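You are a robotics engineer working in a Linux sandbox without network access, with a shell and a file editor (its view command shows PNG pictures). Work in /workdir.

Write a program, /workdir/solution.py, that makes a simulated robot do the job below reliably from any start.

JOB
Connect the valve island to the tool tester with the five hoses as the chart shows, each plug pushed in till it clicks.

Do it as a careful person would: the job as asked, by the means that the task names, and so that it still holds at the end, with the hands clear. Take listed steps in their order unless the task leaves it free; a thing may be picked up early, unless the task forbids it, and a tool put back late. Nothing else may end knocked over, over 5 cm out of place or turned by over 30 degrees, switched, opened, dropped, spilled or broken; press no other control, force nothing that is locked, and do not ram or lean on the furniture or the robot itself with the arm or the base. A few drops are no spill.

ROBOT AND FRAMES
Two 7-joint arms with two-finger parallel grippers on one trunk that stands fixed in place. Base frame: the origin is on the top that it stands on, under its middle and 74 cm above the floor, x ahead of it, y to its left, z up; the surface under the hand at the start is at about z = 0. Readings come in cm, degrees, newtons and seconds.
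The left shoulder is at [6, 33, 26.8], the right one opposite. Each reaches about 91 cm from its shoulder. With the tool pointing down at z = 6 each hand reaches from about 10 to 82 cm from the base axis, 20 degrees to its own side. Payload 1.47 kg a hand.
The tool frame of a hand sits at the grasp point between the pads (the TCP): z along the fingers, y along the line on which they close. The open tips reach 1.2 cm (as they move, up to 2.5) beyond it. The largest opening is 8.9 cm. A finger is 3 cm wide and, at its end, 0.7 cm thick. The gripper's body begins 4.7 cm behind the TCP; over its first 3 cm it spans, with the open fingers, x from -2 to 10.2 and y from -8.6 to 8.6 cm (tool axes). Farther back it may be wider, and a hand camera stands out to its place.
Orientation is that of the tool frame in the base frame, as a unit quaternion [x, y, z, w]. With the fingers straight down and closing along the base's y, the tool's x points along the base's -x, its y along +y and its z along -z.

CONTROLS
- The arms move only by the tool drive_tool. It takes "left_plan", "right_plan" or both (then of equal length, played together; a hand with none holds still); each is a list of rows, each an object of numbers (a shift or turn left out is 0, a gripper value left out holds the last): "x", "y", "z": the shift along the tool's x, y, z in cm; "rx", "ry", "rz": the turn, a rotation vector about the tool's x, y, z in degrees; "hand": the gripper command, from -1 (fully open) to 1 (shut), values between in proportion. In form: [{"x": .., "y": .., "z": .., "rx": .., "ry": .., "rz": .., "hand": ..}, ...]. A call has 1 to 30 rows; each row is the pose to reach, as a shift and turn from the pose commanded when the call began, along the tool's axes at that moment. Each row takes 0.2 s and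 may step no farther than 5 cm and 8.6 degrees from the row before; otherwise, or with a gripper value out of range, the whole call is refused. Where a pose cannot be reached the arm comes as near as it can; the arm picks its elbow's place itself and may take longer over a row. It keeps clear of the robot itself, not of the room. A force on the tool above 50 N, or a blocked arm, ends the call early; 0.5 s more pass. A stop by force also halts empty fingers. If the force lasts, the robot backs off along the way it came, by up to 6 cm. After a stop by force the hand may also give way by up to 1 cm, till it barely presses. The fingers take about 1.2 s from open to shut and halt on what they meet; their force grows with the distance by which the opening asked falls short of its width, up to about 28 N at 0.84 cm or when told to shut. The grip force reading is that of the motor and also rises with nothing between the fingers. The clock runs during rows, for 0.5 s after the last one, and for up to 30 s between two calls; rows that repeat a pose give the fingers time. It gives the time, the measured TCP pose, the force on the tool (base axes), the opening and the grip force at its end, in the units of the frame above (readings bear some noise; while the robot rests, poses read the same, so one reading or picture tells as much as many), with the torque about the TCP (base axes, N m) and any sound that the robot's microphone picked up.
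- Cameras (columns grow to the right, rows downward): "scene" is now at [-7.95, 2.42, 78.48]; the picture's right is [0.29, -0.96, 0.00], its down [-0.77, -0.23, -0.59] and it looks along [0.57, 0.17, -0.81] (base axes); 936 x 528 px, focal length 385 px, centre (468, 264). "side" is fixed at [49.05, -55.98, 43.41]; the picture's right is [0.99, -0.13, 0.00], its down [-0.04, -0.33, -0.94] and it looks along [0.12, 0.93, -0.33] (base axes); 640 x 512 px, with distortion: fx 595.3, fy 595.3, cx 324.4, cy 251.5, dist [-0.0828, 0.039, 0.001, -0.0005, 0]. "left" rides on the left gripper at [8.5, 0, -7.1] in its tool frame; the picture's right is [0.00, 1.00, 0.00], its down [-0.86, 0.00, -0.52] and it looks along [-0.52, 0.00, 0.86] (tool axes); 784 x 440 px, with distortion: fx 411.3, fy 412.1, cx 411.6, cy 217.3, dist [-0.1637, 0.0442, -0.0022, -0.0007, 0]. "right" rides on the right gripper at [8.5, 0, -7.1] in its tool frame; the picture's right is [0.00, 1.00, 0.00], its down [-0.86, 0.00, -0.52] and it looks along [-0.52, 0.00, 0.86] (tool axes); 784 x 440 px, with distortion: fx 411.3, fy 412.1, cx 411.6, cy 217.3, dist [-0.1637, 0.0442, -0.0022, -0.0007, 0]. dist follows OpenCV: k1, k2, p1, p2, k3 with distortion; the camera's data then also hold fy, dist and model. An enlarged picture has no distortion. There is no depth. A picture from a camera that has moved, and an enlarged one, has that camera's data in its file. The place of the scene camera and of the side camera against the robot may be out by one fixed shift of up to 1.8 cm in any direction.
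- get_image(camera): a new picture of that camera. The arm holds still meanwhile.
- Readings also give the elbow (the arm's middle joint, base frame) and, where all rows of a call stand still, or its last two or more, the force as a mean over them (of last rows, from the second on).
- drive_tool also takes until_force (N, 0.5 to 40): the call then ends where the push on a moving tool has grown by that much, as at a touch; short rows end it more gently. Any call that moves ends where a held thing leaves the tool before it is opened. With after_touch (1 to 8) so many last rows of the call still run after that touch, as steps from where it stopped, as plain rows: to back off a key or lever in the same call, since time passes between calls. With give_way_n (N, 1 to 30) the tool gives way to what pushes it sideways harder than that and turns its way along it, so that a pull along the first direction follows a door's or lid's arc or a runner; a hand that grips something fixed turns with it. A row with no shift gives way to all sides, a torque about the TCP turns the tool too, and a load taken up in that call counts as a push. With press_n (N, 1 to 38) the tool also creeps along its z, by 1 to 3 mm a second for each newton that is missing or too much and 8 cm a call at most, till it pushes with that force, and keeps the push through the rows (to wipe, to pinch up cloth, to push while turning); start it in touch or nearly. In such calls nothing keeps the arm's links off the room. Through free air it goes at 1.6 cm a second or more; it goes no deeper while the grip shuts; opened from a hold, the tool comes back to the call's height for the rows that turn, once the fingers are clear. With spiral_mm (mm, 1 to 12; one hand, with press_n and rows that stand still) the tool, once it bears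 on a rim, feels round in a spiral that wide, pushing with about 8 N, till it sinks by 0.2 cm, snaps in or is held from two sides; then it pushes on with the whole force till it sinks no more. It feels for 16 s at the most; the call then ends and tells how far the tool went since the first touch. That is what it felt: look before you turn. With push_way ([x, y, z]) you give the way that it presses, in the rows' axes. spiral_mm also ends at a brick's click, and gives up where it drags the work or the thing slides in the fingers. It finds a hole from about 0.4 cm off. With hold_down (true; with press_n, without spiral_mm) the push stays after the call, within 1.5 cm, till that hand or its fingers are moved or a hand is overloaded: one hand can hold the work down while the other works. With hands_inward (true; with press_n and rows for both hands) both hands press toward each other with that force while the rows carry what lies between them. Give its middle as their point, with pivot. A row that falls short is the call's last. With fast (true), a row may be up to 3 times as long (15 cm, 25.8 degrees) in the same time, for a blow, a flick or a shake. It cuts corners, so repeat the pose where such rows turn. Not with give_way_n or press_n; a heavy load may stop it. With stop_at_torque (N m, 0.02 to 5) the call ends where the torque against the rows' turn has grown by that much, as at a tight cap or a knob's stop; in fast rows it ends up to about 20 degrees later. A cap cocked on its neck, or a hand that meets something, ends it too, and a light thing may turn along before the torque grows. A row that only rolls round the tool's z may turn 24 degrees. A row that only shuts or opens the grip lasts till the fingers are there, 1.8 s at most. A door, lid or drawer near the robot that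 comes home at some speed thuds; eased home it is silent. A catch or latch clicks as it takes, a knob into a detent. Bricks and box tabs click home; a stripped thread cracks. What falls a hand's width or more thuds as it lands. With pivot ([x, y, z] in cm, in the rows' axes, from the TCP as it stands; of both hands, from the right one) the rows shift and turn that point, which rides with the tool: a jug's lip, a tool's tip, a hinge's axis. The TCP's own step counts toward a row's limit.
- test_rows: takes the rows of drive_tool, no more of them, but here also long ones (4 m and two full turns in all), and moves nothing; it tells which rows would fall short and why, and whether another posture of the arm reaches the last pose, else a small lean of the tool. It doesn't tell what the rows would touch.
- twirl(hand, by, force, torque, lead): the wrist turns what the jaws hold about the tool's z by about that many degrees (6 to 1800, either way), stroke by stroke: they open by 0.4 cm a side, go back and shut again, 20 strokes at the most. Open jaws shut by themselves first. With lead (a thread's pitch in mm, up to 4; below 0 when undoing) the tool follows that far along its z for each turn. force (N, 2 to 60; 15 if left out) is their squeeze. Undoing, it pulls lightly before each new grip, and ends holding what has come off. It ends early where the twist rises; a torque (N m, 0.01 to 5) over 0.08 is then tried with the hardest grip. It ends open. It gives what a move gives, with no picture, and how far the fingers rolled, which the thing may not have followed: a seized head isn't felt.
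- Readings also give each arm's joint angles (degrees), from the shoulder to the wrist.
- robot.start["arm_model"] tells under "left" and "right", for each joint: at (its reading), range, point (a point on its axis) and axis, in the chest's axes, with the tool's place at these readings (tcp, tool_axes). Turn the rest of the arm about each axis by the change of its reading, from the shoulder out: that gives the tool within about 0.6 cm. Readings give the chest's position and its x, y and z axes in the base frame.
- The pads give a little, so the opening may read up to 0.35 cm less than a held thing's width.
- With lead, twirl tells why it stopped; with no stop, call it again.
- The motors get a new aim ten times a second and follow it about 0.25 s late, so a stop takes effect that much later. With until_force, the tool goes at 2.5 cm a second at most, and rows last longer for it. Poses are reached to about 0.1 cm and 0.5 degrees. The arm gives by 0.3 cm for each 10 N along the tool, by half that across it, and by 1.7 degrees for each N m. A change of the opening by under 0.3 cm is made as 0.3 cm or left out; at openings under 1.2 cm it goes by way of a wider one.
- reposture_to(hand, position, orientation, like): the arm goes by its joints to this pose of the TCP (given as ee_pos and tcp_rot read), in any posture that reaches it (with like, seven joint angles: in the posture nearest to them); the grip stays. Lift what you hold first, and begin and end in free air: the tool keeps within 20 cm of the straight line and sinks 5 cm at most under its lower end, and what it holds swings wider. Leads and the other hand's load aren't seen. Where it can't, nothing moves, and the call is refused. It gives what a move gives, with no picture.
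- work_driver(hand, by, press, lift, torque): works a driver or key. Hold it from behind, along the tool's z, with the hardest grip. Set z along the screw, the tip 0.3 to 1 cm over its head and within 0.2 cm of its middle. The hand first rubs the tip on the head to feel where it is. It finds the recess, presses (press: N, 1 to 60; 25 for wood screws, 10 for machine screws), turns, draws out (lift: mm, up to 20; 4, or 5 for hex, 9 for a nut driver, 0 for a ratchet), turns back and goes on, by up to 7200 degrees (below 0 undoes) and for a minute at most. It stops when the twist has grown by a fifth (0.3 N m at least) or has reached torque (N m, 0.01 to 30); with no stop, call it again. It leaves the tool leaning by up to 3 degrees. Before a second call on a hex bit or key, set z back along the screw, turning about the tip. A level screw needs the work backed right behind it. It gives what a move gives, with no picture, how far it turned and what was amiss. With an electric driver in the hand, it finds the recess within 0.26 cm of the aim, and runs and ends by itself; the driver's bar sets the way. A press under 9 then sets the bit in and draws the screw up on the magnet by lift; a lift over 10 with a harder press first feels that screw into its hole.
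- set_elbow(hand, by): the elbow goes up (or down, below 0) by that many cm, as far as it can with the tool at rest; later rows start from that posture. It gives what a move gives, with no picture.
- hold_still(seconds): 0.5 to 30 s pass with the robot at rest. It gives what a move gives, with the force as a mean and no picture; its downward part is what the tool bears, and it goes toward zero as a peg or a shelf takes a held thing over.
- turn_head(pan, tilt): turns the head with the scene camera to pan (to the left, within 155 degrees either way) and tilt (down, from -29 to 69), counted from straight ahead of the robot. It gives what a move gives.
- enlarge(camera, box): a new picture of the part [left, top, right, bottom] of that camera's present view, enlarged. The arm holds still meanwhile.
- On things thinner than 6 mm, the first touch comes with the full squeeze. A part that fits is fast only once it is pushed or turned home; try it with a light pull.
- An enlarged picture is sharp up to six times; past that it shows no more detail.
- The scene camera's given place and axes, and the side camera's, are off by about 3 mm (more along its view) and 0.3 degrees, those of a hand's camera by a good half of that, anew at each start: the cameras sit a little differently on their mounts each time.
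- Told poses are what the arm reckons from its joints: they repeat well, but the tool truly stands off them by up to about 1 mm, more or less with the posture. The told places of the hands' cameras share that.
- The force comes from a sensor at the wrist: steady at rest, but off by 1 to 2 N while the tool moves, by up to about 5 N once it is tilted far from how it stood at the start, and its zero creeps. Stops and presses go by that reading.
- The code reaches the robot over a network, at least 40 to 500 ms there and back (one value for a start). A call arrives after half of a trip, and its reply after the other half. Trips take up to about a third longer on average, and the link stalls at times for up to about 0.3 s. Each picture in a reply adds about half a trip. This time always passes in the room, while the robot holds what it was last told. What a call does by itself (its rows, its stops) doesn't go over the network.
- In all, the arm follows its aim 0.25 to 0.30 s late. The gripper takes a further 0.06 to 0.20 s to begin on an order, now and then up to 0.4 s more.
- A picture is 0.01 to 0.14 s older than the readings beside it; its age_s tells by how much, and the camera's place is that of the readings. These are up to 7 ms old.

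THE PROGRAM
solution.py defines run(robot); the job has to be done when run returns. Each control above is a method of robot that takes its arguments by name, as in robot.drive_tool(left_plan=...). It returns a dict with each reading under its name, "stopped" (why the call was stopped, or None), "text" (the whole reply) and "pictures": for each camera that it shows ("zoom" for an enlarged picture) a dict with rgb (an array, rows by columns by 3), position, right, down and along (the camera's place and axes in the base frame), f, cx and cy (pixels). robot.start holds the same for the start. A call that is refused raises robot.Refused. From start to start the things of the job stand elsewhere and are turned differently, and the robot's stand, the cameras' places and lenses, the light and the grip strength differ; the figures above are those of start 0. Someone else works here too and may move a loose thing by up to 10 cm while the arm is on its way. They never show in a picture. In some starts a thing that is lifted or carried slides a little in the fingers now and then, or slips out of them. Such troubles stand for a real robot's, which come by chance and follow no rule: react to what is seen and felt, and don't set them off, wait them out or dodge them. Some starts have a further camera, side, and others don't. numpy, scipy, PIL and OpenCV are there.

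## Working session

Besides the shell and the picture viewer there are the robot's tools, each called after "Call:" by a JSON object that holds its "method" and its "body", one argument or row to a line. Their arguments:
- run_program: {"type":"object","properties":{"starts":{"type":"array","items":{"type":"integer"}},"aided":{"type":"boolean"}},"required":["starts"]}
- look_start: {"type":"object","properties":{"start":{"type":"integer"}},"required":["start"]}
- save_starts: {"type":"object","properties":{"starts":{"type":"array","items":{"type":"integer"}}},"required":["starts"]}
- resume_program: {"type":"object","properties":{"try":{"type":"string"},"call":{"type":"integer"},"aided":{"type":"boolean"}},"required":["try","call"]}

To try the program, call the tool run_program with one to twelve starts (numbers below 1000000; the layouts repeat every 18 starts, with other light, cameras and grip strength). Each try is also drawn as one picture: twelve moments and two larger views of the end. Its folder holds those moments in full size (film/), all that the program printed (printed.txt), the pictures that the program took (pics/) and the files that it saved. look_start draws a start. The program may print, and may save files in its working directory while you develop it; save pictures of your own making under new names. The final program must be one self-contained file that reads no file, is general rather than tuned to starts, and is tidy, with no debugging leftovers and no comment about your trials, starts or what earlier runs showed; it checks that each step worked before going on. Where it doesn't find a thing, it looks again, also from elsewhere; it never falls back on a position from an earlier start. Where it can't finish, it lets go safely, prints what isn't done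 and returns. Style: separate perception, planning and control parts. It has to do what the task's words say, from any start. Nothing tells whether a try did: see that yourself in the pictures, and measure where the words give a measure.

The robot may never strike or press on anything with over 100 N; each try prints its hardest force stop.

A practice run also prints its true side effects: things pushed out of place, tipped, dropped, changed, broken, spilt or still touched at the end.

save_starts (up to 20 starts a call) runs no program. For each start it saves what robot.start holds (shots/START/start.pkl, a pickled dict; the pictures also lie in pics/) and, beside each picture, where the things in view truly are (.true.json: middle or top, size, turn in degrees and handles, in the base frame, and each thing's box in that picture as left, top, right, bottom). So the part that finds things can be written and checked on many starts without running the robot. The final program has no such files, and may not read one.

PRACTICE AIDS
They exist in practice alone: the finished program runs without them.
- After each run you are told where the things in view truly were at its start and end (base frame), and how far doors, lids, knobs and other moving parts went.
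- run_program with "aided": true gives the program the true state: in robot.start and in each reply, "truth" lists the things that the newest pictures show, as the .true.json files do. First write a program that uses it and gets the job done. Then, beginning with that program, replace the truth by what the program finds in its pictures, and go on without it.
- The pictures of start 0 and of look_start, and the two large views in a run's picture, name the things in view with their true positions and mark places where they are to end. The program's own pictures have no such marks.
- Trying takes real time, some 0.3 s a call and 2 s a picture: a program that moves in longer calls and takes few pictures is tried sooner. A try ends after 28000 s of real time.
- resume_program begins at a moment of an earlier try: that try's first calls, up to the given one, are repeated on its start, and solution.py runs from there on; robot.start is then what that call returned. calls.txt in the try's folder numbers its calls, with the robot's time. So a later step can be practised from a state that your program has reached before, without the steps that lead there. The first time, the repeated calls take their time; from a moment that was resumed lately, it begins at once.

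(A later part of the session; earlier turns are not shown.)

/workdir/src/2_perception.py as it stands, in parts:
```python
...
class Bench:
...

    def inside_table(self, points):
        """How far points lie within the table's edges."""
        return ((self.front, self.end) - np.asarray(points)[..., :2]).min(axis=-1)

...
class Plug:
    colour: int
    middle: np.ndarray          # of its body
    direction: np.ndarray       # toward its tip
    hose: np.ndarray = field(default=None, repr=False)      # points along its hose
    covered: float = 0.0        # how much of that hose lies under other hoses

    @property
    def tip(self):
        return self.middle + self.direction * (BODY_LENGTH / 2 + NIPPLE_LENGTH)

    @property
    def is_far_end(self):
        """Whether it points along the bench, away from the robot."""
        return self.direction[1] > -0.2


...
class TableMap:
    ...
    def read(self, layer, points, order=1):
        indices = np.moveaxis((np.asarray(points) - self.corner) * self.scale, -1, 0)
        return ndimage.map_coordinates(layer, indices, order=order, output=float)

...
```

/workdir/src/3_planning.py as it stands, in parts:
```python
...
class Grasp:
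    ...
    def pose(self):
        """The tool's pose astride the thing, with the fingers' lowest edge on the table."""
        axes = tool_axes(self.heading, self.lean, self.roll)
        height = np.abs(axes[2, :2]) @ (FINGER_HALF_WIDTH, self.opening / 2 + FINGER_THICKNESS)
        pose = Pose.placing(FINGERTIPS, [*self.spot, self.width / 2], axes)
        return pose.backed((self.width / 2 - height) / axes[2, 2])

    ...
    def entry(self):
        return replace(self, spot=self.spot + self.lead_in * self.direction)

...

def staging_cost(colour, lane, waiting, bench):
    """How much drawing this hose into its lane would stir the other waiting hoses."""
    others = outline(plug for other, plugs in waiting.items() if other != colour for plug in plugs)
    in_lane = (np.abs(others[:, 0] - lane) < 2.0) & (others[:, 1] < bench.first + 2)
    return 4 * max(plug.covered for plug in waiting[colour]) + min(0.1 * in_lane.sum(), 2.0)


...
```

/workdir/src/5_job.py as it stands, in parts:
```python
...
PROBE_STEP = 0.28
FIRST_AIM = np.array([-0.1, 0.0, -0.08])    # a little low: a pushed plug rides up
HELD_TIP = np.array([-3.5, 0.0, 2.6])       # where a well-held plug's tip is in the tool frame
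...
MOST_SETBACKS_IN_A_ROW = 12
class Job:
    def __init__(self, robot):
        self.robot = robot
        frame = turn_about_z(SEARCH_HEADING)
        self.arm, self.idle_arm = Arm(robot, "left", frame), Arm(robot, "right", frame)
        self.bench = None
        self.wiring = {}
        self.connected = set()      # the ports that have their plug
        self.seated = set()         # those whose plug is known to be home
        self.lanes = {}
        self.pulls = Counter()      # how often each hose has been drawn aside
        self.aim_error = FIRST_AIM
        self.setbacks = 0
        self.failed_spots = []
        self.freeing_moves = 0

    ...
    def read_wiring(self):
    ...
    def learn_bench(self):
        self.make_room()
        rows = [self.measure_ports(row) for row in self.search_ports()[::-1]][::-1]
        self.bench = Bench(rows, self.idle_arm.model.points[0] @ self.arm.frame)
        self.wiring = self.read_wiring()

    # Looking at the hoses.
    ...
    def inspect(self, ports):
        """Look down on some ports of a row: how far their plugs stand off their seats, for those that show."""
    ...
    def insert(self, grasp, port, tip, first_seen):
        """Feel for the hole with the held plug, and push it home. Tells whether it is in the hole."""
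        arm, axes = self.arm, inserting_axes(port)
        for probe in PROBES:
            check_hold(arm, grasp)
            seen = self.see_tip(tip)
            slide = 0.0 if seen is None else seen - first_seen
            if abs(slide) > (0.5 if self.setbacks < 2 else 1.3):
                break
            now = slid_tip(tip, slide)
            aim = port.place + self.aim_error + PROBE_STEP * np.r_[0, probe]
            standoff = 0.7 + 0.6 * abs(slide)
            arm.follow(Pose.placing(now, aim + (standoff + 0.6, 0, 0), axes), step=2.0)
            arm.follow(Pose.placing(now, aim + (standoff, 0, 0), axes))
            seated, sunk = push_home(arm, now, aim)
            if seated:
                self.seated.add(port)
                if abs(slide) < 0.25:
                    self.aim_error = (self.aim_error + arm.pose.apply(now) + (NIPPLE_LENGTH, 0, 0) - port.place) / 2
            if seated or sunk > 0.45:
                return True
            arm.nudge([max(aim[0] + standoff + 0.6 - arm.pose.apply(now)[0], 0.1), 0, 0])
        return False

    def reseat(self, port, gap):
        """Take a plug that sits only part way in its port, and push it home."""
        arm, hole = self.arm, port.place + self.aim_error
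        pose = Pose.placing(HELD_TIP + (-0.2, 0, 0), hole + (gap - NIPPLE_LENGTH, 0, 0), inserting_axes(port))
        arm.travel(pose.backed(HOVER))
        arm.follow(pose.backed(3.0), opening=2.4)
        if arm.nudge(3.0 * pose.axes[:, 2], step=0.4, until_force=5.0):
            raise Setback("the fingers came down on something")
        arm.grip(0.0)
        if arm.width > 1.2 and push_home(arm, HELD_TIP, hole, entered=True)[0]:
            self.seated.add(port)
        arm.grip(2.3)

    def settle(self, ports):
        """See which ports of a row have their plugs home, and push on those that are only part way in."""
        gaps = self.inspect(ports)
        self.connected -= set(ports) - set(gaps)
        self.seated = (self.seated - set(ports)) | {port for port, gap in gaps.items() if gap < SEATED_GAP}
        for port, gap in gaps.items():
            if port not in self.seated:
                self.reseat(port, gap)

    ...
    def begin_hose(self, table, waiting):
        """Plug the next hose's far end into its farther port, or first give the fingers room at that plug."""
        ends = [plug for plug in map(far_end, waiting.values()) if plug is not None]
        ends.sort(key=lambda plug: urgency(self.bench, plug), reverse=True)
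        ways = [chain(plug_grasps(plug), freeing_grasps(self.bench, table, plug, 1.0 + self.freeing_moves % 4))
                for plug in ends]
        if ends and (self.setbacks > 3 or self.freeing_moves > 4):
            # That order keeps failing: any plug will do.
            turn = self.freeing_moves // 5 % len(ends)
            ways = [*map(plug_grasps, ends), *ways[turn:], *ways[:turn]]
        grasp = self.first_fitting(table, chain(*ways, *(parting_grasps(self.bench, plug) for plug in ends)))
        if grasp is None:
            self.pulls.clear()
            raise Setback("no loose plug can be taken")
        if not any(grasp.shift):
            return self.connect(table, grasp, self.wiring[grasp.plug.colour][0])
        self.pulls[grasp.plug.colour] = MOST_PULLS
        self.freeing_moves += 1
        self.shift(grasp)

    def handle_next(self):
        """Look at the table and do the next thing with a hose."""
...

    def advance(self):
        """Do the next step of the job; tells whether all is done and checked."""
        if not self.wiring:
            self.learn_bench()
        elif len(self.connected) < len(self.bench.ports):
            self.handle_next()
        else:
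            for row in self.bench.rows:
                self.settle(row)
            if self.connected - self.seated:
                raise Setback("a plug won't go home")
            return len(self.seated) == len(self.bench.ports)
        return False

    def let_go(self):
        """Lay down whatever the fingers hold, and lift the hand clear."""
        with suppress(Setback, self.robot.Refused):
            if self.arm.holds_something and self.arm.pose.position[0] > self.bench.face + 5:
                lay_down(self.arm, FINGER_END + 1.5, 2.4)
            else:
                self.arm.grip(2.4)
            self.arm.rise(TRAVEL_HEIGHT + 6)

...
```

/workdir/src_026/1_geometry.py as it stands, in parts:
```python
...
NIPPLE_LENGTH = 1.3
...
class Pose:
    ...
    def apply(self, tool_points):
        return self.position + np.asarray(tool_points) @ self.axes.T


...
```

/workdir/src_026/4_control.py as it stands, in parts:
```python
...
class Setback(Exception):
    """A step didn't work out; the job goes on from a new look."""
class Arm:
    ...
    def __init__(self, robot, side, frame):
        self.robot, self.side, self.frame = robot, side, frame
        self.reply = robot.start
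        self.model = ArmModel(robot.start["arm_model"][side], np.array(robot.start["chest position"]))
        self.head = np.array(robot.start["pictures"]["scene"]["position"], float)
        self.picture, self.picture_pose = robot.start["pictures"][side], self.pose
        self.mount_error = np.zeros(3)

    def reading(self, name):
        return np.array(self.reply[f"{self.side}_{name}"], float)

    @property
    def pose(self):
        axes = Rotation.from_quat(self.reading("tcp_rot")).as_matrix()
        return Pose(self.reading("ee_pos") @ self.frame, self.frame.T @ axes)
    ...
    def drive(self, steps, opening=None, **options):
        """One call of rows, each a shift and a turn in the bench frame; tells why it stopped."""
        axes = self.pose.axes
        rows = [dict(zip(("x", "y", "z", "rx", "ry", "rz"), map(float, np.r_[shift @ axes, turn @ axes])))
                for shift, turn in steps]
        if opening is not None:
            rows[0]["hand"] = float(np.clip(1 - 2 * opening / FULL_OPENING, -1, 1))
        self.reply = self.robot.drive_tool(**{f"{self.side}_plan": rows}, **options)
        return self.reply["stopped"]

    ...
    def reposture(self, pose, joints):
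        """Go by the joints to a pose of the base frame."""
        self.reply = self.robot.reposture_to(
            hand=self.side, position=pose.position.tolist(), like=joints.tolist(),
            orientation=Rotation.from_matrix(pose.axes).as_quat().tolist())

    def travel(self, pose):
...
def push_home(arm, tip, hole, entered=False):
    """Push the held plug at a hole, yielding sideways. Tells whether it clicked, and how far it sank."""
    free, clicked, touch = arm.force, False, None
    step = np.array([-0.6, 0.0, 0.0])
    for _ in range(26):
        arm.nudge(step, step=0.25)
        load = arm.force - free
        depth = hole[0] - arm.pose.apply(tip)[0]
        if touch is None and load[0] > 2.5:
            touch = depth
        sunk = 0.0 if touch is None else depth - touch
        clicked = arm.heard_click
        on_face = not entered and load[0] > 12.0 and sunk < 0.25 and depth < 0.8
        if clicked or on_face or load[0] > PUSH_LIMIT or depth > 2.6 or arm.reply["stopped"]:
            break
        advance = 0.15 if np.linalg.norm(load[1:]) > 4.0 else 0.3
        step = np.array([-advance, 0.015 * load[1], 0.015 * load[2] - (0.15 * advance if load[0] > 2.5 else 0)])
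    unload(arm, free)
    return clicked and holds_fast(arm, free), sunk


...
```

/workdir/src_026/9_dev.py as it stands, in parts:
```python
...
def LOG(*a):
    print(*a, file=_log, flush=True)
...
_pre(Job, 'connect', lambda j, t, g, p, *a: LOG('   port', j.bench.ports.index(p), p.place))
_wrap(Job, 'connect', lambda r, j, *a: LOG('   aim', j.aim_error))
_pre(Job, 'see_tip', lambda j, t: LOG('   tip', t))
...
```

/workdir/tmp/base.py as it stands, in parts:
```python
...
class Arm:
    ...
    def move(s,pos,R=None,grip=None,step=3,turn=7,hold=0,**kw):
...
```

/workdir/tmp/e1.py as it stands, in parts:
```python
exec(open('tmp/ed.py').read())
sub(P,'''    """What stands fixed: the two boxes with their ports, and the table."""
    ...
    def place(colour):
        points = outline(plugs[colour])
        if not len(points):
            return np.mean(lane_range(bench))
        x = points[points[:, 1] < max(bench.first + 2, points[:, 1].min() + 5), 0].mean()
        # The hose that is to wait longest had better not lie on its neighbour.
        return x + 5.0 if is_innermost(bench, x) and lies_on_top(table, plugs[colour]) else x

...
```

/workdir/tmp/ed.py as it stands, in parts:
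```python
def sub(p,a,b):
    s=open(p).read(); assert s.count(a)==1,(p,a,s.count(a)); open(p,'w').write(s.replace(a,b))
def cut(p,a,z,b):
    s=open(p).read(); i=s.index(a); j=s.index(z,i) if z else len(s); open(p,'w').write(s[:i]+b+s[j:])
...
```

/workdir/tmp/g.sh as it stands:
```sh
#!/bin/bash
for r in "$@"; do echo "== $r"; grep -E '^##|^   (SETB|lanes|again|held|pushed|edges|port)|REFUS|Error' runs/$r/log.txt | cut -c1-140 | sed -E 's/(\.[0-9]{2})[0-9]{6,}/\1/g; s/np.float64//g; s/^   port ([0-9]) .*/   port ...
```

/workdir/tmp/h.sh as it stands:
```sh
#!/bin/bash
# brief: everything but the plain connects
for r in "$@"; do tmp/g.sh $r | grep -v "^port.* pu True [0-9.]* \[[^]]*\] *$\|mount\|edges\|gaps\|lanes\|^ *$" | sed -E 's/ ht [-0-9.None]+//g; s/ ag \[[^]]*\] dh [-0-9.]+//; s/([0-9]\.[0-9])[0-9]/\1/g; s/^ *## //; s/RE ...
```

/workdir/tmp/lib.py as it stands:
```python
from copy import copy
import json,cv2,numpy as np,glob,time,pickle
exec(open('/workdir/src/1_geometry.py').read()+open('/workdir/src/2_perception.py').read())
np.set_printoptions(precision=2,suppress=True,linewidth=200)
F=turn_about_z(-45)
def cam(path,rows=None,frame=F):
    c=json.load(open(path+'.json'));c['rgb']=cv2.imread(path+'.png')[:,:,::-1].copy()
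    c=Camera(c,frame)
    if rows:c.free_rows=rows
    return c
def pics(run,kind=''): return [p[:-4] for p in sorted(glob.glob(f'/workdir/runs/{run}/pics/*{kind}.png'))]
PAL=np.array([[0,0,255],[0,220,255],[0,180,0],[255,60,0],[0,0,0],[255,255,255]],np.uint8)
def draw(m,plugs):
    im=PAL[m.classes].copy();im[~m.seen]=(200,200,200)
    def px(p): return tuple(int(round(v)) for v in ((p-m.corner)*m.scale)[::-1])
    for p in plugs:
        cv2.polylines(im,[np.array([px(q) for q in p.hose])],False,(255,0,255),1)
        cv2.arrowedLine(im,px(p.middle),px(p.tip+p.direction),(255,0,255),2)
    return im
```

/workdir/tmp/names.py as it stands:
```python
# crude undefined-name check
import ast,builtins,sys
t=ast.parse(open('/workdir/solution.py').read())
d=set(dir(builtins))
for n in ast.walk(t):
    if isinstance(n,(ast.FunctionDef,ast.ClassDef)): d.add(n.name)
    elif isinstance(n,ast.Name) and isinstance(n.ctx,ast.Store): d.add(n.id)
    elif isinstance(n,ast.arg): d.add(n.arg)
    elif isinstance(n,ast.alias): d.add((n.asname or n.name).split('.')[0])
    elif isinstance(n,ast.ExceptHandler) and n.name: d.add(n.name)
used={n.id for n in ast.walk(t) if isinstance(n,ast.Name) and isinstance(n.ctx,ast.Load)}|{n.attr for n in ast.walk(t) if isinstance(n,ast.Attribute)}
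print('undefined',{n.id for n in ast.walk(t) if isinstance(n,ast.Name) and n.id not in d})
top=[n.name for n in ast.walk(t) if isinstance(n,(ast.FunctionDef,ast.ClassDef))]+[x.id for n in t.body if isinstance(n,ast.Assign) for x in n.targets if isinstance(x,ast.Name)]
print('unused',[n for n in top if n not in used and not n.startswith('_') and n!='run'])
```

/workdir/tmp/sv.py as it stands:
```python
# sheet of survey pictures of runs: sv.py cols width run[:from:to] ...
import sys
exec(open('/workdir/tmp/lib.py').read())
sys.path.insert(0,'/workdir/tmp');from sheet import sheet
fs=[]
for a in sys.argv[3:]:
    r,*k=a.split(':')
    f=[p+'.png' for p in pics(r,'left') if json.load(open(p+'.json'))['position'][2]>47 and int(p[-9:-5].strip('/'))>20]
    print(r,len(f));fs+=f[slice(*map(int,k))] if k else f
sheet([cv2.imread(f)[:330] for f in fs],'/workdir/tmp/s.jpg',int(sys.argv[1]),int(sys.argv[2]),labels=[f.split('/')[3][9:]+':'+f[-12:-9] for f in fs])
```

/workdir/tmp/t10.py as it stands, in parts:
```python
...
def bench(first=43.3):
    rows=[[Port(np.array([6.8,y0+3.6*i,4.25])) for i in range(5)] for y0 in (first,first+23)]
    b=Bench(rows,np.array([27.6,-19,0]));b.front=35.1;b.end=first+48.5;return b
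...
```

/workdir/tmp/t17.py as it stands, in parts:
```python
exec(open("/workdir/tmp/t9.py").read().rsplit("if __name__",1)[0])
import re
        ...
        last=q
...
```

```bash
cd /workdir && cat > tmp/t20.py <<'EOF'
import re,glob,numpy as np
np.set_printoptions(precision=2,suppress=True,linewidth=200)
R=[]
for f in sorted(glob.glob('runs/02[36]_*/log.txt')):
    s=open(f).read();prev=None;rows=[]
    for b in s.split('\n   port ')[1:]:
        m=re.search(r'   aim \[(.*)\]',b)
        if not m: continue
        a=np.array(m[1].split(),float)
        if prev is None: prev=np.array([-0.1,0,-0.08]) if '026' in f else np.zeros(3)
        if np.abs(a-prev).max()>0.001: rows.append((int(b[0]),*(2*a-prev)))
        prev=a
    r=np.array(rows);i=r[:,0]<5
    print(f[5:-8],'isl',r[i,1:].mean(0),r[i,1:].std(0),'tes',r[~i,1:].mean(0),r[~i,1:].std(0))
    R.append(r)
for name in('shared','perrow','mix'):
    E=[]
    for r in R:
        a=np.array([[-0.1,0,-0.08]]*2);n=[0,0]
        for p,*e in r:
            k=int(p>=5);E.append(e-a[k])
            if name=='shared': a[:]=(a[k]+e)/2
            elif name=='perrow': a[k]=(a[k]+e)/2
            else: d=e-a[k];a[k]+=d/2;a[1-k]+=d/5
    E=np.array(E);print(name,np.sqrt((E**2).mean(0)),E.mean(0))
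A=np.vstack(R)
for p in range(10): print(p,A[A[:,0]==p,1:].mean(0),A[A[:,0]==p,1:].std(0))
EOF
python3 tmp/t20.py
```

```text
023_start10 isl [-0.36  0.04 -0.24] [0.04 0.03 0.1 ] tes [-0.34  0.02 -0.23] [0.02 0.04 0.11]
023_start15 isl [-0.36 -0.03 -0.2 ] [0.02 0.01 0.06] tes [-0.17 -0.03 -0.13] [0.04 0.01 0.05]
023_start17 isl [-0.26 -0.02 -0.18] [0.02 0.02 0.09] tes [-0.13 -0.04 -0.01] [0.05 0.03 0.04]
023_start2 isl [-0.16 -0.01 -0.1 ] [0.04 0.01 0.06] tes [-0.15  0.02 -0.1 ] [0.07 0.02 0.08]
023_start7 isl [-0.3  -0.01 -0.11] [0.07 0.05 0.08] tes [-0.23 -0.   -0.14] [0.02 0.06 0.06]
023_start8 isl [-0.17  0.01 -0.13] [0.   0.   0.08] tes [-0.18  0.01 -0.12] [0.01 0.02 0.08]
026_start36 isl [-0.33  0.01 -0.18] [0.01 0.02 0.05] tes [-0.21  0.01 -0.15] [0.09 0.05 0.07]
026_start37 isl [-0.23 -0.05 -0.1 ] [0.04 0.02 0.08] tes [-0.17 -0.03 -0.07] [0.06 0.03 0.1 ]
026_start39 isl [-0.29  0.04 -0.12] [0.07 0.03 0.05] tes [-0.15  0.04 -0.05] [0.06 0.02 0.02]
026_start40 isl [-0.3  -0.07 -0.1 ] [0.03 0.02 0.1 ] tes [-0.21 -0.07 -0.08] [0.03 0.04 0.07]
026_start41 isl [-0.3  -0.01 -0.2 ] [0.04 0.02 0.07] tes [-0.24 -0.   -0.17] [0.04 0.06 0.03]
026_start42 isl [-0.27  0.01 -0.16] [0.05 0.02 0.08] tes [-0.04  0.06  0.07] [0.04 0.06 0.09]
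026_start44 isl [-0.39 -0.01 -0.2 ] [0.16 0.01 0.12] tes [0.14 0.   0.27] [0.02 0.14 0.1 ]
026_start45 isl [-0.24 -0.08 -0.24] [0.02 0.03 0.1 ] tes [-0.38 -0.04 -0.32] [0.03 0.08 0.06]
shared [0.15 0.05 0.14] [-0.03 -0.   -0.02]
perrow [0.11 0.06 0.11] [-0.06 -0.01 -0.03]
mix [0.11 0.06 0.11] [-0.04 -0.   -0.02]
0 [-0.29 -0.04 -0.14] [0.13 0.04 0.07]
1 [-0.3  -0.03 -0.23] [0.07 0.03 0.08]
2 [-0.27 -0.02 -0.1 ] [0.07 0.04 0.08]
3 [-0.28 -0.   -0.22] [0.07 0.03 0.1 ]
4 [-0.29  0.01 -0.13] [0.09 0.04 0.08]
5 [-0.19 -0.02 -0.12] [0.13 0.09 0.15]
6 [-0.17 -0.01 -0.07] [0.14 0.06 0.18]
7 [-0.16 -0.   -0.07] [0.11 0.03 0.11]
8 [-0.15 -0.01 -0.03] [0.13 0.04 0.11]
9 [-0.18  0.02 -0.13] [0.12 0.08 0.17]
```

```bash
cd /workdir && cat > tmp/e2.py <<'EOF'
exec(open('tmp/ed.py').read())
sub(L,'''def staging_cost(''','''def is_among_loops(bench, ports, grasp):
    """Whether the fingers would reach in among the hoses that bow away from these ports, and lift them."""
    x, y = grasp.entry.spot + 2.0 * grasp.direction
    return any(y > port.place[1] + max(x - bench.face - 7, 0.0) ** 2 / 8 for port in ports)


def staging_cost(''')
sub(J,'''            ways = [*map(plug_grasps, ends), *ways[turn:], *ways[:turn]]
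''','''            ways = [*map(plug_grasps, ends), *ways[turn:], *ways[:turn]]
        if self.setbacks <= MOST_SETBACKS_IN_A_ROW / 2:
            ways = [(grasp for grasp in way if not is_among_loops(self.bench, self.connected, grasp)) for way in ways]
''')
sub(J,"FIRST_AIM = np.array([-0.1, 0.0, -0.08])    #","FIRST_AIM = np.array([-0.2, 0.0, -0.12])    #")
sub(J,"        self.aim_error = FIRST_AIM\n","        self.aim_errors = {}        # how far each port's hole has been felt to be off its seen place\n")
sub(J,"        self.wiring = self.read_wiring()\n","        self.aim_errors = dict.fromkeys(self.bench.ports, FIRST_AIM)\n        self.wiring = self.read_wiring()\n")
sub(J,"aim = port.place + self.aim_error + PROBE_STEP","aim = port.place + self.aim_errors[port] + PROBE_STEP")
sub(J,'''                    self.aim_error = (self.aim_error + arm.pose.apply(now) + (NIPPLE_LENGTH, 0, 0) - port.place) / 2
''','''                    error = arm.pose.apply(now) + (NIPPLE_LENGTH, 0, 0) - port.place
                    for other in self.bench.row_of(port):
                        self.aim_errors[other] = 0.4 * self.aim_errors[other] + 0.6 * error
''')
sub(J,"arm, hole = self.arm, port.place + self.aim_error\n","arm, hole = self.arm, port.place + self.aim_errors[port]\n")
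sub(P,'''    def inside_table(self, points):''','''    def row_of(self, port):
        return next(row for row in self.rows if port in row)

    def inside_table(self, points):''')
sub(C,'''    @property
    def heard_click(self):
        return any(line.startswith("heard") and ("snap" in line or "click" in line)
                   for line in self.reply["text"].splitlines())
''','''    def heard(self, *sounds):
        """Whether one of these sounds came during the last move."""
        return any(line.startswith("heard") and sound in line
                   for line in self.reply["text"].splitlines() for sound in sounds)
''')
sub(C,"clicked = arm.heard_click",'clicked = arm.heard("snap", "click")')
sub(C,'''        self.mount_error = np.zeros(3)

    def reading''','''        self.mount_error = np.zeros(3)
        self.heard_pop = False      # the sound of a plug that leaves its port

    def note(self, reply):
        self.reply = reply
        self.heard_pop |= self.heard("pop")

    def reading''')
sub(C,'''        self.reply = self.robot.drive_tool(**{f"{self.side}_plan": rows}, **options)
''','''        self.note(self.robot.drive_tool(**{f"{self.side}_plan": rows}, **options))
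''')
sub(C,'''        self.reply = self.robot.reposture_to(
            hand=self.side, position=pose.position.tolist(), like=joints.tolist(),
            orientation=Rotation.from_matrix(pose.axes).as_quat().tolist())
''','''        self.note(self.robot.reposture_to(hand=self.side, position=pose.position.tolist(), like=joints.tolist(),
                                          orientation=Rotation.from_matrix(pose.axes).as_quat().tolist()))
''')
cut(J,"    def advance(self):","    def let_go(",'''    def advance(self):
        """Do the next step of the job; tells whether all is done and checked."""
        if not self.wiring:
            self.learn_bench()
        elif len(self.connected) < len(self.bench.ports) and not self.arm.heard_pop:
            self.handle_next()
        else:
            self.arm.heard_pop = False
            for row in self.bench.rows:
                self.settle([port for port in row if port in self.connected])
            if self.connected - self.seated:
                raise Setback("a plug won't go home")
            return len(self.seated) == len(self.bench.ports) and not self.arm.heard_pop
        return False

''')
sub(J,"        gaps = self.inspect(ports)\n","        gaps = self.inspect(ports) if ports else {}\n")
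sub(D,"LOG('   aim', j.aim_error))","LOG('   aim', j.aim_errors[a[2]]))")
EOF
python3 tmp/e2.py && sed -i 's/self.aim_error=np.array(\(.*\))$/self.aim_errors=dict.fromkeys(P,np.array(\1))/' tmp/res.py && ./mk.sh && python3 tmp/names.py && grep -n "aim_error" src/*.py tmp/res.py | cut -c1-150; sed -n '/^def plug_gap/,/^def /p' src/2_perception.py
```

```text
undefined set()
unused []
src/5_job.py:35:        self.aim_errors = {}        # how far each port's hole has been felt to be off its seen place
src/5_job.py:104:        self.aim_errors = dict.fromkeys(self.bench.ports, FIRST_AIM)
src/5_job.py:255:            aim = port.place + self.aim_errors[port] + PROBE_STEP * np.r_[0, probe]
src/5_job.py:265:                        self.aim_errors[other] = 0.4 * self.aim_errors[other] + 0.6 * error
src/5_job.py:273:        arm, hole = self.arm, port.place + self.aim_errors[port]
src/9_dev.py:58:_wrap(Job, 'connect', lambda r, j, *a: LOG('   aim', j.aim_errors[a[2]]))
tmp/res.py:23:    self.aim_errors=dict.fromkeys(P,np.array({num((re.findall(r'   aim (.*)',s) or ['-0.1 0 -0.08'])[-1])}))
def plug_gap(camera, port, colour, white):
    """How far a plug of that colour stands off its seat in a port, or None if there is none."""
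    step = 0.05
    xs = np.arange(0.0, 5.2, step)
    points = grid(port.place + 0.4 * UP, [1, 0, 0], xs, [0, 1, 0], np.arange(-0.55, 0.56, step))
    colours = cv2.GaussianBlur(camera.sample(points)[0], (0, 0), 1.0)
    share = (classify(colours / white, 0.9) == colour).mean(axis=1)
    ends = np.flatnonzero((xs > BODY_LENGTH - 0.6) & (xs < BODY_LENGTH + 1.6))
    scores = [share[end - 30:end].mean() - share[end:end + 14].mean() for end in ends]
    return xs[ends[np.argmax(scores)]] - BODY_LENGTH if max(scores) > 0.35 else None


# ----------------------------------------------------------------------------------------------
# Perception: the chart
# ----------------------------------------------------------------------------------------------

def box_corners(mask):
```

Call:
{"method": "run_program", "body": {
  "starts": [47,48,49,50,52,55,57,56]
}}

```text
start 47: the program ran to its end; ended at 729 s after 596 calls; force stops 0; side effects: none; picture: runs/028_start47/film.png
truly, at the start (base frame, cm): blue hose middle [53.4, 24.9, 0.4]; blue hose plug middle [37.4, 8.5, 0.7], turned 135.0 degrees; blue hose plug middle [69.6, 41.1, 0.7], turned 135.0 degrees; green hose middle [49.0, 35.7, 0.4]; green hose plug middle [34.1, 18.4, 0.7], turned -41.0 degrees; green hose plug middle [64.0, 52.9, 0.7], turned 139.0 degrees; red hose middle [58.9, 15.7, 0.4]; red hose plug middle [43.4, -1.1, 0.7], turned 137.0 degrees; red hose plug middle [74.5, 32.4, 0.7], turned 137.0 degrees; yellow hose middle [57.0, 33.5, 0.4]; yellow hose plug middle [40.2, 18.0, 0.7], turned -48.0 degrees; yellow hose plug middle [74.0, 48.7, 0.7], turned -48.0 degrees; black hose middle [59.4, 21.9, 0.4]; black hose plug middle [43.4, 5.5, 0.7], turned -45.0 degrees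; black hose plug middle [75.5, 38.1, 0.7], turned 135.0 degrees; air line chart middle [27.4, 54.5, 16.8], turned 48.0 degrees
truly, at the end (base frame, cm): blue hose middle [52.4, 26.8, 2.6]; blue hose plug middle [36.2, 25.1, 4.2], turned 52.0 degrees; blue hose plug middle [55.0, 43.8, 4.1], turned 171.0 degrees; green hose middle [53.1, 25.8, 3.0]; green hose plug middle [38.7, 27.6, 4.1], turned 56.0 degrees; green hose plug middle [52.4, 41.3, 4.2], turned 57.0 degrees; red hose middle [58.2, 32.9, 2.1]; red hose plug middle [41.3, 30.2, 4.2], turned -125.0 degrees; red hose plug middle [60.1, 48.9, 4.2], turned -132.0 degrees; yellow hose middle [60.1, 34.4, 2.7]; yellow hose plug middle [43.9, 32.7, 4.1], turned -147.0 degrees; yellow hose plug middle [62.6, 51.5, 4.2], turned 47.0 degrees; black hose middle [61.0, 33.5, 2.7]; black hose plug middle [46.4, 35.2, 4.2], turned -126.0 degrees; black hose plug middle [57.5, 46.4, 4.2], turned -129.0 degrees; air line chart middle [27.4, 54.5, 16.8], turned 48.0 degrees
All five hoses are connected as the chart shows.

start 48: the program ran to its end; ended at 1010 s after 662 calls; force stops 0; side effects: none; picture: runs/028_start48/film.png
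truly, at the start (base frame, cm): blue hose middle [53.7, 25.4, 0.4]; blue hose plug middle [37.8, 9.0, 0.7], turned 136.0 degrees; blue hose plug middle [69.7, 41.7, 0.7], turned 136.0 degrees; green hose middle [42.2, 26.1, 0.5]; green hose plug middle [25.4, 10.8, 0.7], turned -56.0 degrees; green hose plug middle [55.6, 44.3, 0.8], turned -9.0 degrees; red hose middle [62.7, 18.6, 0.4]; red hose plug middle [46.1, 2.9, 0.7], turned 133.0 degrees; red hose plug middle [79.4, 34.2, 0.7], turned 133.0 degrees; yellow hose middle [53.4, 36.6, 0.4]; yellow hose plug middle [35.9, 22.3, 0.7], turned 135.0 degrees; yellow hose plug middle [73.0, 48.2, 0.7], turned 117.0 degrees; black hose middle [59.0, 25.6, 0.4]; black hose plug middle [43.4, 8.9, 0.7], turned -43.0 degrees; black hose plug middle [74.7, 42.2, 0.7], turned 137.0 degrees; air line chart middle [30.1, 57.3, 16.8], turned 62.0 degrees
truly, at the end (base frame, cm): blue hose middle [53.2, 27.7, 2.6]; blue hose plug middle [36.2, 25.1, 4.2], turned -131.0 degrees; blue hose plug middle [55.0, 43.9, 4.2], turned -126.0 degrees; green hose middle [54.3, 27.2, 2.8]; green hose plug middle [38.7, 27.6, 4.2], turned -134.0 degrees; green hose plug middle [52.4, 41.3, 4.2], turned -11.0 degrees; red hose middle [58.2, 32.9, 2.1]; red hose plug middle [41.3, 30.2, 4.2], turned -120.0 degrees; red hose plug middle [60.1, 48.9, 4.2], turned -133.0 degrees; yellow hose middle [60.2, 34.4, 3.4]; yellow hose plug middle [43.8, 32.7, 4.1], turned 69.0 degrees; yellow hose plug middle [62.6, 51.5, 4.2], turned 49.0 degrees; black hose middle [60.9, 33.5, 2.2]; black hose plug middle [46.4, 35.2, 4.2], turned -132.0 degrees; black hose plug middle [57.5, 46.4, 4.2], turned -126.0 degrees; air line chart middle [30.1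, 57.3, 16.8], turned 62.0 degrees
All five hoses are connected as the chart shows.

start 49: the program ran to its end; ended at 923 s after 733 calls; force stops 0; side effects: none; picture: runs/028_start49/film.png
truly, at the start (base frame, cm): blue hose middle [47.5, 30.2, 0.5]; blue hose plug middle [38.8, 9.3, 0.7], turned -15.0 degrees; blue hose plug middle [60.3, 49.0, 0.7], turned -41.0 degrees; green hose middle [46.3, 26.6, 0.4]; green hose plug middle [30.0, 10.9, 0.7], turned 137.0 degrees; green hose plug middle [64.0, 40.9, 0.7], turned 130.0 degrees; red hose middle [63.6, 23.8, 0.4]; red hose plug middle [47.4, 7.8, 0.7], turned 134.0 degrees; red hose plug middle [80.0, 39.8, 0.7], turned 134.0 degrees; yellow hose middle [54.3, 26.7, 0.5]; yellow hose plug middle [34.9, 14.9, 1.2], turned 116.0 degrees; yellow hose plug middle [69.8, 42.9, 0.7], turned 146.0 degrees; black hose middle [61.2, 26.4, 0.4]; black hose plug middle [45.2, 10.2, 0.7], turned -46.0 degrees; black hose plug middle [77.5, 42.5, 0.7], turned 135.0 degrees; air line chart middle [33.6, 55.1, 16.8], turned 56.0 degrees
truly, at the end (base frame, cm): blue hose middle [52.5, 26.7, 3.2]; blue hose plug middle [36.2, 25.0, 4.1], turned 56.0 degrees; blue hose plug middle [55.0, 43.8, 4.1], turned 63.0 degrees; green hose middle [53.1, 25.7, 3.4]; green hose plug middle [38.7, 27.6, 4.1], turned 55.0 degrees; green hose plug middle [52.5, 41.3, 4.1], turned 57.0 degrees; red hose middle [58.2, 32.8, 2.2]; red hose plug middle [41.3, 30.2, 4.2], turned -124.0 degrees; red hose plug middle [60.1, 49.0, 4.2], turned -132.0 degrees; yellow hose middle [60.8, 35.2, 3.0]; yellow hose plug middle [43.8, 32.7, 4.2], turned -148.0 degrees; yellow hose plug middle [62.6, 51.5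, 4.2], turned -133.0 degrees; black hose middle [59.4, 31.9, 2.3]; black hose plug middle [46.4, 35.2, 4.1], turned 104.0 degrees; black hose plug middle [57.5, 46.4, 4.2], turned 51.0 degrees; air line chart middle [33.6, 55.1, 16.8], turned 56.0 degrees
All five hoses are connected as the chart shows.

start 50: the program ran to its end; ended at 623 s after 501 calls; force stops 0; side effects: none; picture: runs/028_start50/film.png
truly, at the start (base frame, cm): blue hose middle [56.0, 27.0, 0.4]; blue hose plug middle [39.7, 11.1, 0.7], turned 134.0 degrees; blue hose plug middle [72.5, 42.9, 0.7], turned 134.0 degrees; green hose middle [49.0, 27.8, 0.4]; green hose plug middle [34.0, 10.5, 0.7], turned -41.0 degrees; green hose plug middle [64.0, 45.0, 0.7], turned 139.0 degrees; red hose middle [64.6, 21.1, 0.4]; red hose plug middle [49.0, 4.3, 0.7], turned 137.0 degrees; red hose plug middle [80.2, 37.7, 0.7], turned 137.0 degrees; yellow hose middle [44.1, 31.0, 0.4]; yellow hose plug middle [29.0, 13.9, 0.7], turned -42.0 degrees; yellow hose plug middle [59.4, 48.0, 0.7], turned -42.0 degrees; black hose middle [56.1, 18.3, 0.4]; black hose plug middle [41.1, 1.1, 0.7], turned -41.0 degrees; black hose plug middle [71.4, 35.3, 0.7], turned 139.0 degrees; air line chart middle [31.3, 53.8, 16.8], turned 50.0 degrees
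truly, at the end (base frame, cm): blue hose middle [52.4, 26.7, 2.8]; blue hose plug middle [36.2, 25.1, 4.1], turned 58.0 degrees; blue hose plug middle [55.0, 43.8, 4.1], turned 55.0 degrees; green hose middle [53.0, 25.8, 2.9]; green hose plug middle [38.7, 27.6, 4.1], turned 56.0 degrees; green hose plug middle [52.4, 41.3, 4.1], turned 58.0 degrees; red hose middle [58.3, 32.8, 2.2]; red hose plug middle [41.3, 30.2, 4.2], turned -127.0 degrees; red hose plug middle [60.1, 48.9, 4.2], turned -134.0 degrees; yellow hose middle [60.9, 35.2, 3.4]; yellow hose plug middle [43.8, 32.7, 4.2], turned 13.0 degrees; yellow hose plug middle [62.6, 51.5, 4.2], turned -133.0 degrees; black hose middle [59.3, 31.8, 2.4]; black hose plug middle [46.4, 35.2, 4.1], turned 66.0 degrees; black hose plug middle [57.5, 46.4, 4.2], turned 50.0 degrees; air line chart middle [31.3, 53.8, 16.8], turned 50.0 degrees
All five hoses are connected as the chart shows.

start 52: the program ran to its end; ended at 590 s after 498 calls; force stops 0; side effects: none; picture: runs/028_start52/film.png
truly, at the start (base frame, cm): blue hose middle [51.9, 31.9, 0.4]; blue hose plug middle [38.0, 13.8, 0.7], turned -39.0 degrees; blue hose plug middle [63.5, 51.4, 0.7], turned -27.0 degrees; green hose middle [53.3, 38.5, 0.7]; green hose plug middle [34.4, 25.5, 0.7], turned 125.0 degrees; green hose plug middle [71.9, 51.9, 0.8], turned 120.0 degrees; red hose middle [61.6, 17.8, 0.4]; red hose plug middle [44.8, 2.3, 0.7], turned 132.0 degrees; red hose plug middle [78.6, 33.1, 0.7], turned 132.0 degrees; yellow hose middle [63.2, 35.4, 0.4]; yellow hose plug middle [46.3, 20.0, 0.7], turned -48.0 degrees; yellow hose plug middle [80.2, 50.7, 0.7], turned -48.0 degrees; black hose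 middle [58.3, 23.1, 0.4]; black hose plug middle [43.0, 6.1, 0.7], turned -42.0 degrees; black hose plug middle [73.6, 40.0, 0.7], turned 138.0 degrees; air line chart middle [27.0, 57.0, 16.8], turned 30.0 degrees
truly, at the end (base frame, cm): blue hose middle [56.8, 31.2, 2.7]; blue hose plug middle [39.7, 28.6, 4.2], turned -124.0 degrees; blue hose plug middle [58.5, 47.4, 4.2], turned -127.0 degrees; green hose middle [56.5, 29.3, 2.8]; green hose plug middle [42.3, 31.1, 4.1], turned 56.0 degrees; green hose plug middle [56.0, 44.8, 4.1], turned 87.0 degrees; red hose middle [61.7, 36.4, 2.1]; red hose plug middle [44.8, 33.7, 4.2], turned 32.0 degrees; red hose plug middle [63.6, 52.5, 4.2], turned -131.0 degrees; yellow hose middle [64.4, 38.8, 2.9]; yellow hose plug middle [47.4, 36.2, 4.2], turned 41.0 degrees; yellow hose plug middle [66.1, 55.0, 4.2], turned -135.0 degrees; black hose middle [64.4, 37.1, 2.1]; black hose plug middle [49.9, 38.8, 4.2], turned 33.0 degrees; black hose plug middle [61.1, 50.0, 4.2], turned -131.0 degrees; air line chart middle [27.0, 57.0, 16.8], turned 30.0 degrees
All five hoses are connected as the chart shows.

start 55: the program ran to its end; ended at 852 s after 583 calls; force stops 0; side effects: none; picture: runs/028_start55/film.png
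truly, at the start (base frame, cm): blue hose middle [57.1, 19.2, 0.7]; blue hose plug middle [37.1, 8.2, 0.7], turned -60.0 degrees; blue hose plug middle [78.1, 28.4, 0.7], turned -47.0 degrees; green hose middle [43.7, 27.7, 0.6]; green hose plug middle [29.0, 10.2, 0.7], turned 136.0 degrees; green hose plug middle [57.2, 46.2, 0.8], turned 130.0 degrees; red hose middle [66.7, 23.4, 0.4]; red hose plug middle [51.3, 6.6, 0.7], turned 137.0 degrees; red hose plug middle [82.3, 40.1, 0.7], turned 135.0 degrees; yellow hose middle [52.5, 38.0, 0.4]; yellow hose plug middle [35.3, 22.9, 0.7], turned -49.0 degrees; yellow hose plug middle [68.9, 53.8, 0.7], turned -42.0 degrees; black hose middle [62.2, 28.0, 0.4]; black hose plug middle [50.5, 8.7, 0.7], turned 158.0 degrees; black hose plug middle [77.0, 45.3, 0.7], turned 138.0 degrees; air line chart middle [33.6, 53.9, 16.8], turned 56.0 degrees
truly, at the end (base frame, cm): blue hose middle [53.2, 27.7, 2.7]; blue hose plug middle [36.2, 25.1, 4.2], turned -132.0 degrees; blue hose plug middle [55.0, 43.9, 4.2], turned 26.0 degrees; green hose middle [53.0, 25.7, 2.9]; green hose plug middle [38.7, 27.6, 4.1], turned 53.0 degrees; green hose plug middle [52.5, 41.3, 4.1], turned 61.0 degrees; red hose middle [58.3, 32.8, 2.3]; red hose plug middle [41.3, 30.2, 4.2], turned -115.0 degrees; red hose plug middle [60.1, 49.0, 4.2], turned -130.0 degrees; yellow hose middle [60.2, 34.4, 3.4]; yellow hose plug middle [43.8, 32.7, 4.1], turned -156.0 degrees; yellow hose plug middle [62.6, 51.5, 4.1], turned 50.0 degrees; black hose middle [59.4, 31.9, 2.4]; black hose plug middle [46.4, 35.2, 4.1], turned 56.0 degrees; black hose plug middle [57.6, 46.4, 4.1], turned 64.0 degrees; air line chart middle [33.6, 53.9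, 16.8], turned 56.0 degrees
All five hoses are connected as the chart shows.

start 57: the program ran to its end; ended at 718 s after 598 calls; force stops 0; side effects: none; picture: runs/028_start57/film.png
truly, at the start (base frame, cm): blue hose middle [59.3, 29.1, 0.4]; blue hose plug middle [43.2, 12.8, 0.7], turned 135.0 degrees; blue hose plug middle [75.4, 45.2, 0.7], turned 135.0 degrees; green hose middle [52.8, 38.2, 0.5]; green hose plug middle [38.0, 21.0, 0.8], turned 166.0 degrees; green hose plug middle [69.6, 53.5, 0.7], turned 131.0 degrees; red hose middle [59.4, 16.5, 0.4]; red hose plug middle [43.0, 0.5, 0.7], turned 133.0 degrees; red hose plug middle [75.7, 32.5, 0.7], turned 135.0 degrees; yellow hose middle [41.9, 29.0, 0.5]; yellow hose plug middle [24.8, 13.8, 0.7], turned -51.0 degrees; yellow hose plug middle [57.3, 45.8, 0.8], turned -15.0 degrees; black hose middle [62.3, 23.5, 0.4]; black hose plug middle [47.2, 6.3, 0.7], turned 140.0 degrees; black hose plug middle [77.6, 40.4, 0.7], turned 139.0 degrees; air line chart middle [35.1, 58.2, 16.8], turned 41.0 degrees
truly, at the end (base frame, cm): blue hose middle [53.2, 27.7, 2.7]; blue hose plug middle [36.2, 25.1, 4.2], turned -129.0 degrees; blue hose plug middle [55.0, 43.9, 4.2], turned -123.0 degrees; green hose middle [53.0, 25.7, 2.9]; green hose plug middle [38.7, 27.6, 4.1], turned 52.0 degrees; green hose plug middle [52.4, 41.3, 4.1], turned 88.0 degrees; red hose middle [58.3, 32.8, 2.4]; red hose plug middle [41.3, 30.2, 4.2], turned -119.0 degrees; red hose plug middle [60.1, 48.9, 4.2], turned -133.0 degrees; yellow hose middle [60.2, 34.3, 3.6]; yellow hose plug middle [43.8, 32.7, 4.1], turned -162.0 degrees; yellow hose plug middle [62.6, 51.5,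 4.1], turned 50.0 degrees; black hose middle [59.4, 31.9, 2.5]; black hose plug middle [46.4, 35.2, 4.2], turned 46.0 degrees; black hose plug middle [57.6, 46.4, 4.1], turned -138.0 degrees; air line chart middle [35.1, 58.2, 16.8], turned 41.0 degrees
All five hoses are connected as the chart shows.

start 56: the program ran to its end; ended at 714 s after 474 calls; force stops 0; side effects: none; picture: runs/028_start56/film.png
truly, at the start (base frame, cm): blue hose middle [40.0, 24.6, 0.4]; blue hose plug middle [24.0, 8.3, 0.7], turned 135.0 degrees; blue hose plug middle [56.1, 40.8, 0.7], turned 135.0 degrees; green hose middle [42.2, 20.0, 0.4]; green hose plug middle [26.8, 3.1, 0.7], turned -43.0 degrees; green hose plug middle [57.7, 36.7, 0.7], turned 137.0 degrees; red hose middle [63.8, 17.6, 0.4]; red hose plug middle [47.7, 1.5, 0.7], turned 135.0 degrees; red hose plug middle [80.1, 33.7, 0.7], turned 135.0 degrees; yellow hose middle [51.6, 16.2, 0.6]; yellow hose plug middle [35.2, 0.4, 0.7], turned 132.0 degrees; yellow hose plug middle [66.1, 33.5, 0.7], turned 134.0 degrees; black hose middle [57.5, 20.5, 0.5]; black hose plug middle [43.2, 2.7, 0.7], turned -40.0 degrees; black hose plug middle [73.6, 36.7, 0.7], turned -49.0 degrees; air line chart middle [31.6, 49.0, 16.8], turned 45.0 degrees
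truly, at the end (base frame, cm): blue hose middle [49.1, 23.2, 3.7]; blue hose plug middle [32.6, 21.5, 4.2], turned 50.0 degrees; blue hose plug middle [51.5, 40.3, 4.1], turned 73.0 degrees; green hose middle [49.4, 22.2, 3.1]; green hose plug middle [35.2, 24.1, 4.2], turned 51.0 degrees; green hose plug middle [48.9, 37.8, 4.2], turned 52.0 degrees; red hose middle [54.0, 28.3, 2.9]; red hose plug middle [37.8, 26.6, 4.1], turned 57.0 degrees; red hose plug middle [56.5, 45.4, 4.2], turned 59.0 degrees; yellow hose middle [56.6, 30.8, 3.1]; yellow hose plug middle [40.3, 29.2, 4.1], turned 73.0 degrees; yellow hose plug middle [59.1, 47.9, 4.1], turned 52.0 degrees; black hose middle [57.3, 29.9, 2.0]; black hose plug middle [42.8, 31.7, 4.2], turned -132.0 degrees; black hose plug middle [54.0, 42.9, 4.2], turned 38.0 degrees; air line chart middle [31.6, 49.0, 16.8], turned 45.0 degrees
All five hoses are connected as the chart shows.
```

```bash
cd /workdir && rm -rf src_028 && cp -r src src_028 && tmp/h.sh 028_start47 028_start48 028_start49 028_start50 028_start52 028_start55 028_start57 028_start56 | sed -E 's/pu False -?0.0 \[[^]]*\]/x/g; s/pu True [0-9.]+ \[[^]]*\]/ok/g; s/ h-?[0-9]+//g'; grep -c "heard: pop" runs/028*/log.txt | tr '\n' ' '
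```

```text
== 028_start47;red [30.7 39.8] r12.2;yellow [15.2 54.9] r16.2;blue [20.0 42.3] r12.2;green [11.0 37.3] r2.7;black [26.6 52.1] r12.3;blue [23.4 15.5] r30.7;port2 ## red [25.9 43.1] r3.5;!! the red hose doesn't lie as it did;red [25.6 48.7] r9.0 shift [3.7 1.8] 1.0;blue [24.6 42.9] r-0.3 shift [2. 3.] 0.0;yellow [25.1 56.6] r13.9 shift [2.1 1.3] 17.5;!! the yellow hose's free end is out of sight;yellow [28.5 55.6] r41.9 shift [-1.1 -2.2] 0.7;!! the yellow hose's free end is out of sight;!! no loose plug can be taken;green [9.6 35.6] r14.7;
== 028_start48;red [30.5 45.0] r13.1;green [11.7 37.7] r14.7 HOIST;blue [19.9 43.4] r13.0;black [23.7 47.5] r13.1;yellow [13.7 68.6] r20.3 shift [6.2 -2.] 0.0;yellow [13.6 50.7] r13.9;yellow [10.6 20.1] r9.9 HOIST;11 REF;black [23.7 13.8] r34.6;blue [22.3 33.9] r8.2 shift [-6. 0.] 0.0;red [25.8 48.8] r9.0 shift [-3.0 -0.5] -14.0;blue [15.3 42.3] r-0.3 shift [4. -0.] 0.0;green [13.6 20.0] r21.8 shift [4. 0.] 0.0;green [14.6 33.2] r8.2 shift [4. 0.] 0.0;yellow [11.5 29.0] r14.7;
== 028_start49;red [27.7 49.3] r13.0;black [24.3 49.5] r13.0;yellow [17.7 46.2] r14.7 HOIST;green [12.6 38.3] r12.2;yellow [18.5 42.9] r-0.3 shift [3. 1.] 0.0;blue [16.3 41.3] r11.4;blue [20.4 13.5] r13.1 HOIST;REF;port3 ## yellow [22.3 45.6] r3.5 x x pu False 0.3 [-0.6 -0.0 -0.1];!! a plug didn't go in;port3 ## yellow [22.5 46.6] r3.5 x x pu False 0.5 [-0.6 -0. -0.0];reseat 3 0.6 ok;green [11.2 24.9] r14.7;
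== 028_start50;yellow [10.6 37.8] r9.8;green [15.0 44.6] r35.5;blue [20.2 46.3] r13.1;black [27.3 40.3] r13.1;red [30.9 48.3] r13.1;black [23.3 21.0] r28.2;yellow [10.6 28.9] r14.7;
== 028_start52;black [25.5 42.6] r10.6;red [30.2 41.1] r10.6;yellow [18.9 54.8] r10.6;blue [16.3 44.5] r10.7;green [15.0 47.7] r15.4;green [10.7 19.0] r10.7;
== 028_start55;green [13. 38.6] r13.0 HOIST;blue [22.8 41.7] r12.2 HOIST;REF;black [25.8 51.2] r12.2;red [31.0 50.9] r12.2;yellow [12.0 68.6] r21.0 roll11 shift [7.8 -2.] 0.0;yellow [14.1 49.6] r12.3;yellow [11.3 20.8] r9.1 HOIST;13 REF;black [21.7 42.1] r-0.3 shift [4. -0.] 0.0;yellow [10.5 29.7] r14.7;
== 028_start57;blue [21.1 50.1] r13.0;black [26.8 51.4] r16.2;red [30.0 41.2] r13.0;green [11.9 41.9] r2.7 roll-16;yellow [11.3 26.7] r30.7;green [12.9 20.6] r31.4;port9 ## yellow [17.1 44.6] r3.5;!! the yellow hose doesn't lie as it did;port9 ## yellow [17.1 44.5] r3.5;!! the yellow hose doesn't lie as it did;yellow [10.8 10.0] r12.2 HOIST;11 REF;black [25.7 28.9] r19.4;port2 ## red [25.5 43.5] r3.5;!! the red hose doesn't lie as it did;red [25.6 49.0] r9.1 shift [-5.5 -0.9] -20.9;yellow [11.1 27.0] r14.7;
== 028_start56;green [14.8 38.6] r20.3;yellow [24.3 40.2] r17.9;red [31.4 49.8] r17.8;yellow [21.5 30.9] r17.9;blue [10.8 33.3] r13.1;blue [16.2 16.8] r25.8;
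runs/028_start47/log.txt:0 runs/028_start48/log.txt:0 runs/028_start49/log.txt:0 runs/028_start50/log.txt:0 runs/028_start52/log.txt:0 runs/028_start55/log.txt:0 runs/028_start56/log.txt:0 runs/028_start57/log.txt:0 
```

```bash
cd /workdir && grep -m1 lanes runs/028_start57/log.txt; grep -m5 "plugs" runs/028_start57/log.txt | cut -c1-140; python3 tmp/sv.py 3 600 028_start47:15:24 028_start57:3:9; for s in 48 55 57; do python3 tmp/t17.py 028_start$s 2>&1 | tail -3 | cut -c1-200; done
```

```text
   lanes {'yellow': 10.3, 'green': 14.6, 'blue': 19.0, 'black': 23.3, 'red': 27.7}
   plugs red [([30.19, 30.78], -91, 104, 0.0), ([30.43, 76.37], 90, 104, 0.0)]
   plugs yellow [([7.86, 27.26], -97, 104, 0.8), ([8.06, 72.76], 94, 104, 1.2)]
   plugs green [([11.99, 41.93], -77, 103, 1.6), ([11.29, 86.88], 87, 103, 2.0)]
   plugs blue [([21.61, 39.75], -90, 104, 0.0), ([21.23, 85.28], 91, 104, 0.0)]
   plugs black [([29.03, 38.06], -84, 105, 0.0), ([26.19, 83.25], 94, 104, 0.0)]
028_start47 21
028_start57 21
  12.1 469 723.8 follow<take<g p [13.62 19.7  10.03] h111 F [-0.35 [ 56. -12.   1. 154.   0.  39. 123.] sw0
  12.2 5 11.1 follow<rise<make_room p [-5.12 65.66 45.96] h-135 F [ [-57.  -9.  28.  87.   4. 101. 150.] sw7
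  12.2 470 725.3 follow<touch_down<take p [13.66 19.83  4.1 ] h111 [ 55.  -2.   2. 156.   0.  25. 124.] sw0
  11.8 222 341.6 travel<survey<handle_next p [22.81 55.44 41.56] h0 [  78.   41. -109.   84.   50.  102.  -65.] sw60
  11.9 525 773.9 travel<connect<g p [15.41 73.15  9.96] h-85 F [ 0. [  47.   45.  -63.  106.   44.   52. -164.] sw39
  11.9 581 850.5 travel<inspect<g p [ 7.71 73.52 19.86] h0 F [ 0.07 [ 48.  53. -87.  98.  49.  83. -91.] sw58
  18.1 133 186.8 travel<look_again<g p [12.95 20.63 12.51] h102 F [ [ 56. -18.   0. 154.   0.  44. 114.] sw0
  18.1 135 188.4 follow<take<g p [12.69 20.41 10.04] h102 F [0.07 0 [ 56. -15.   1. 156.   0.  39. 115.] sw0
  18.1 171 239.8 travel<glide<draw_aside p [10.42  9.84 13.79] h83 [ 71. -16.   5. 150.   1.  46. 112.] sw2
```

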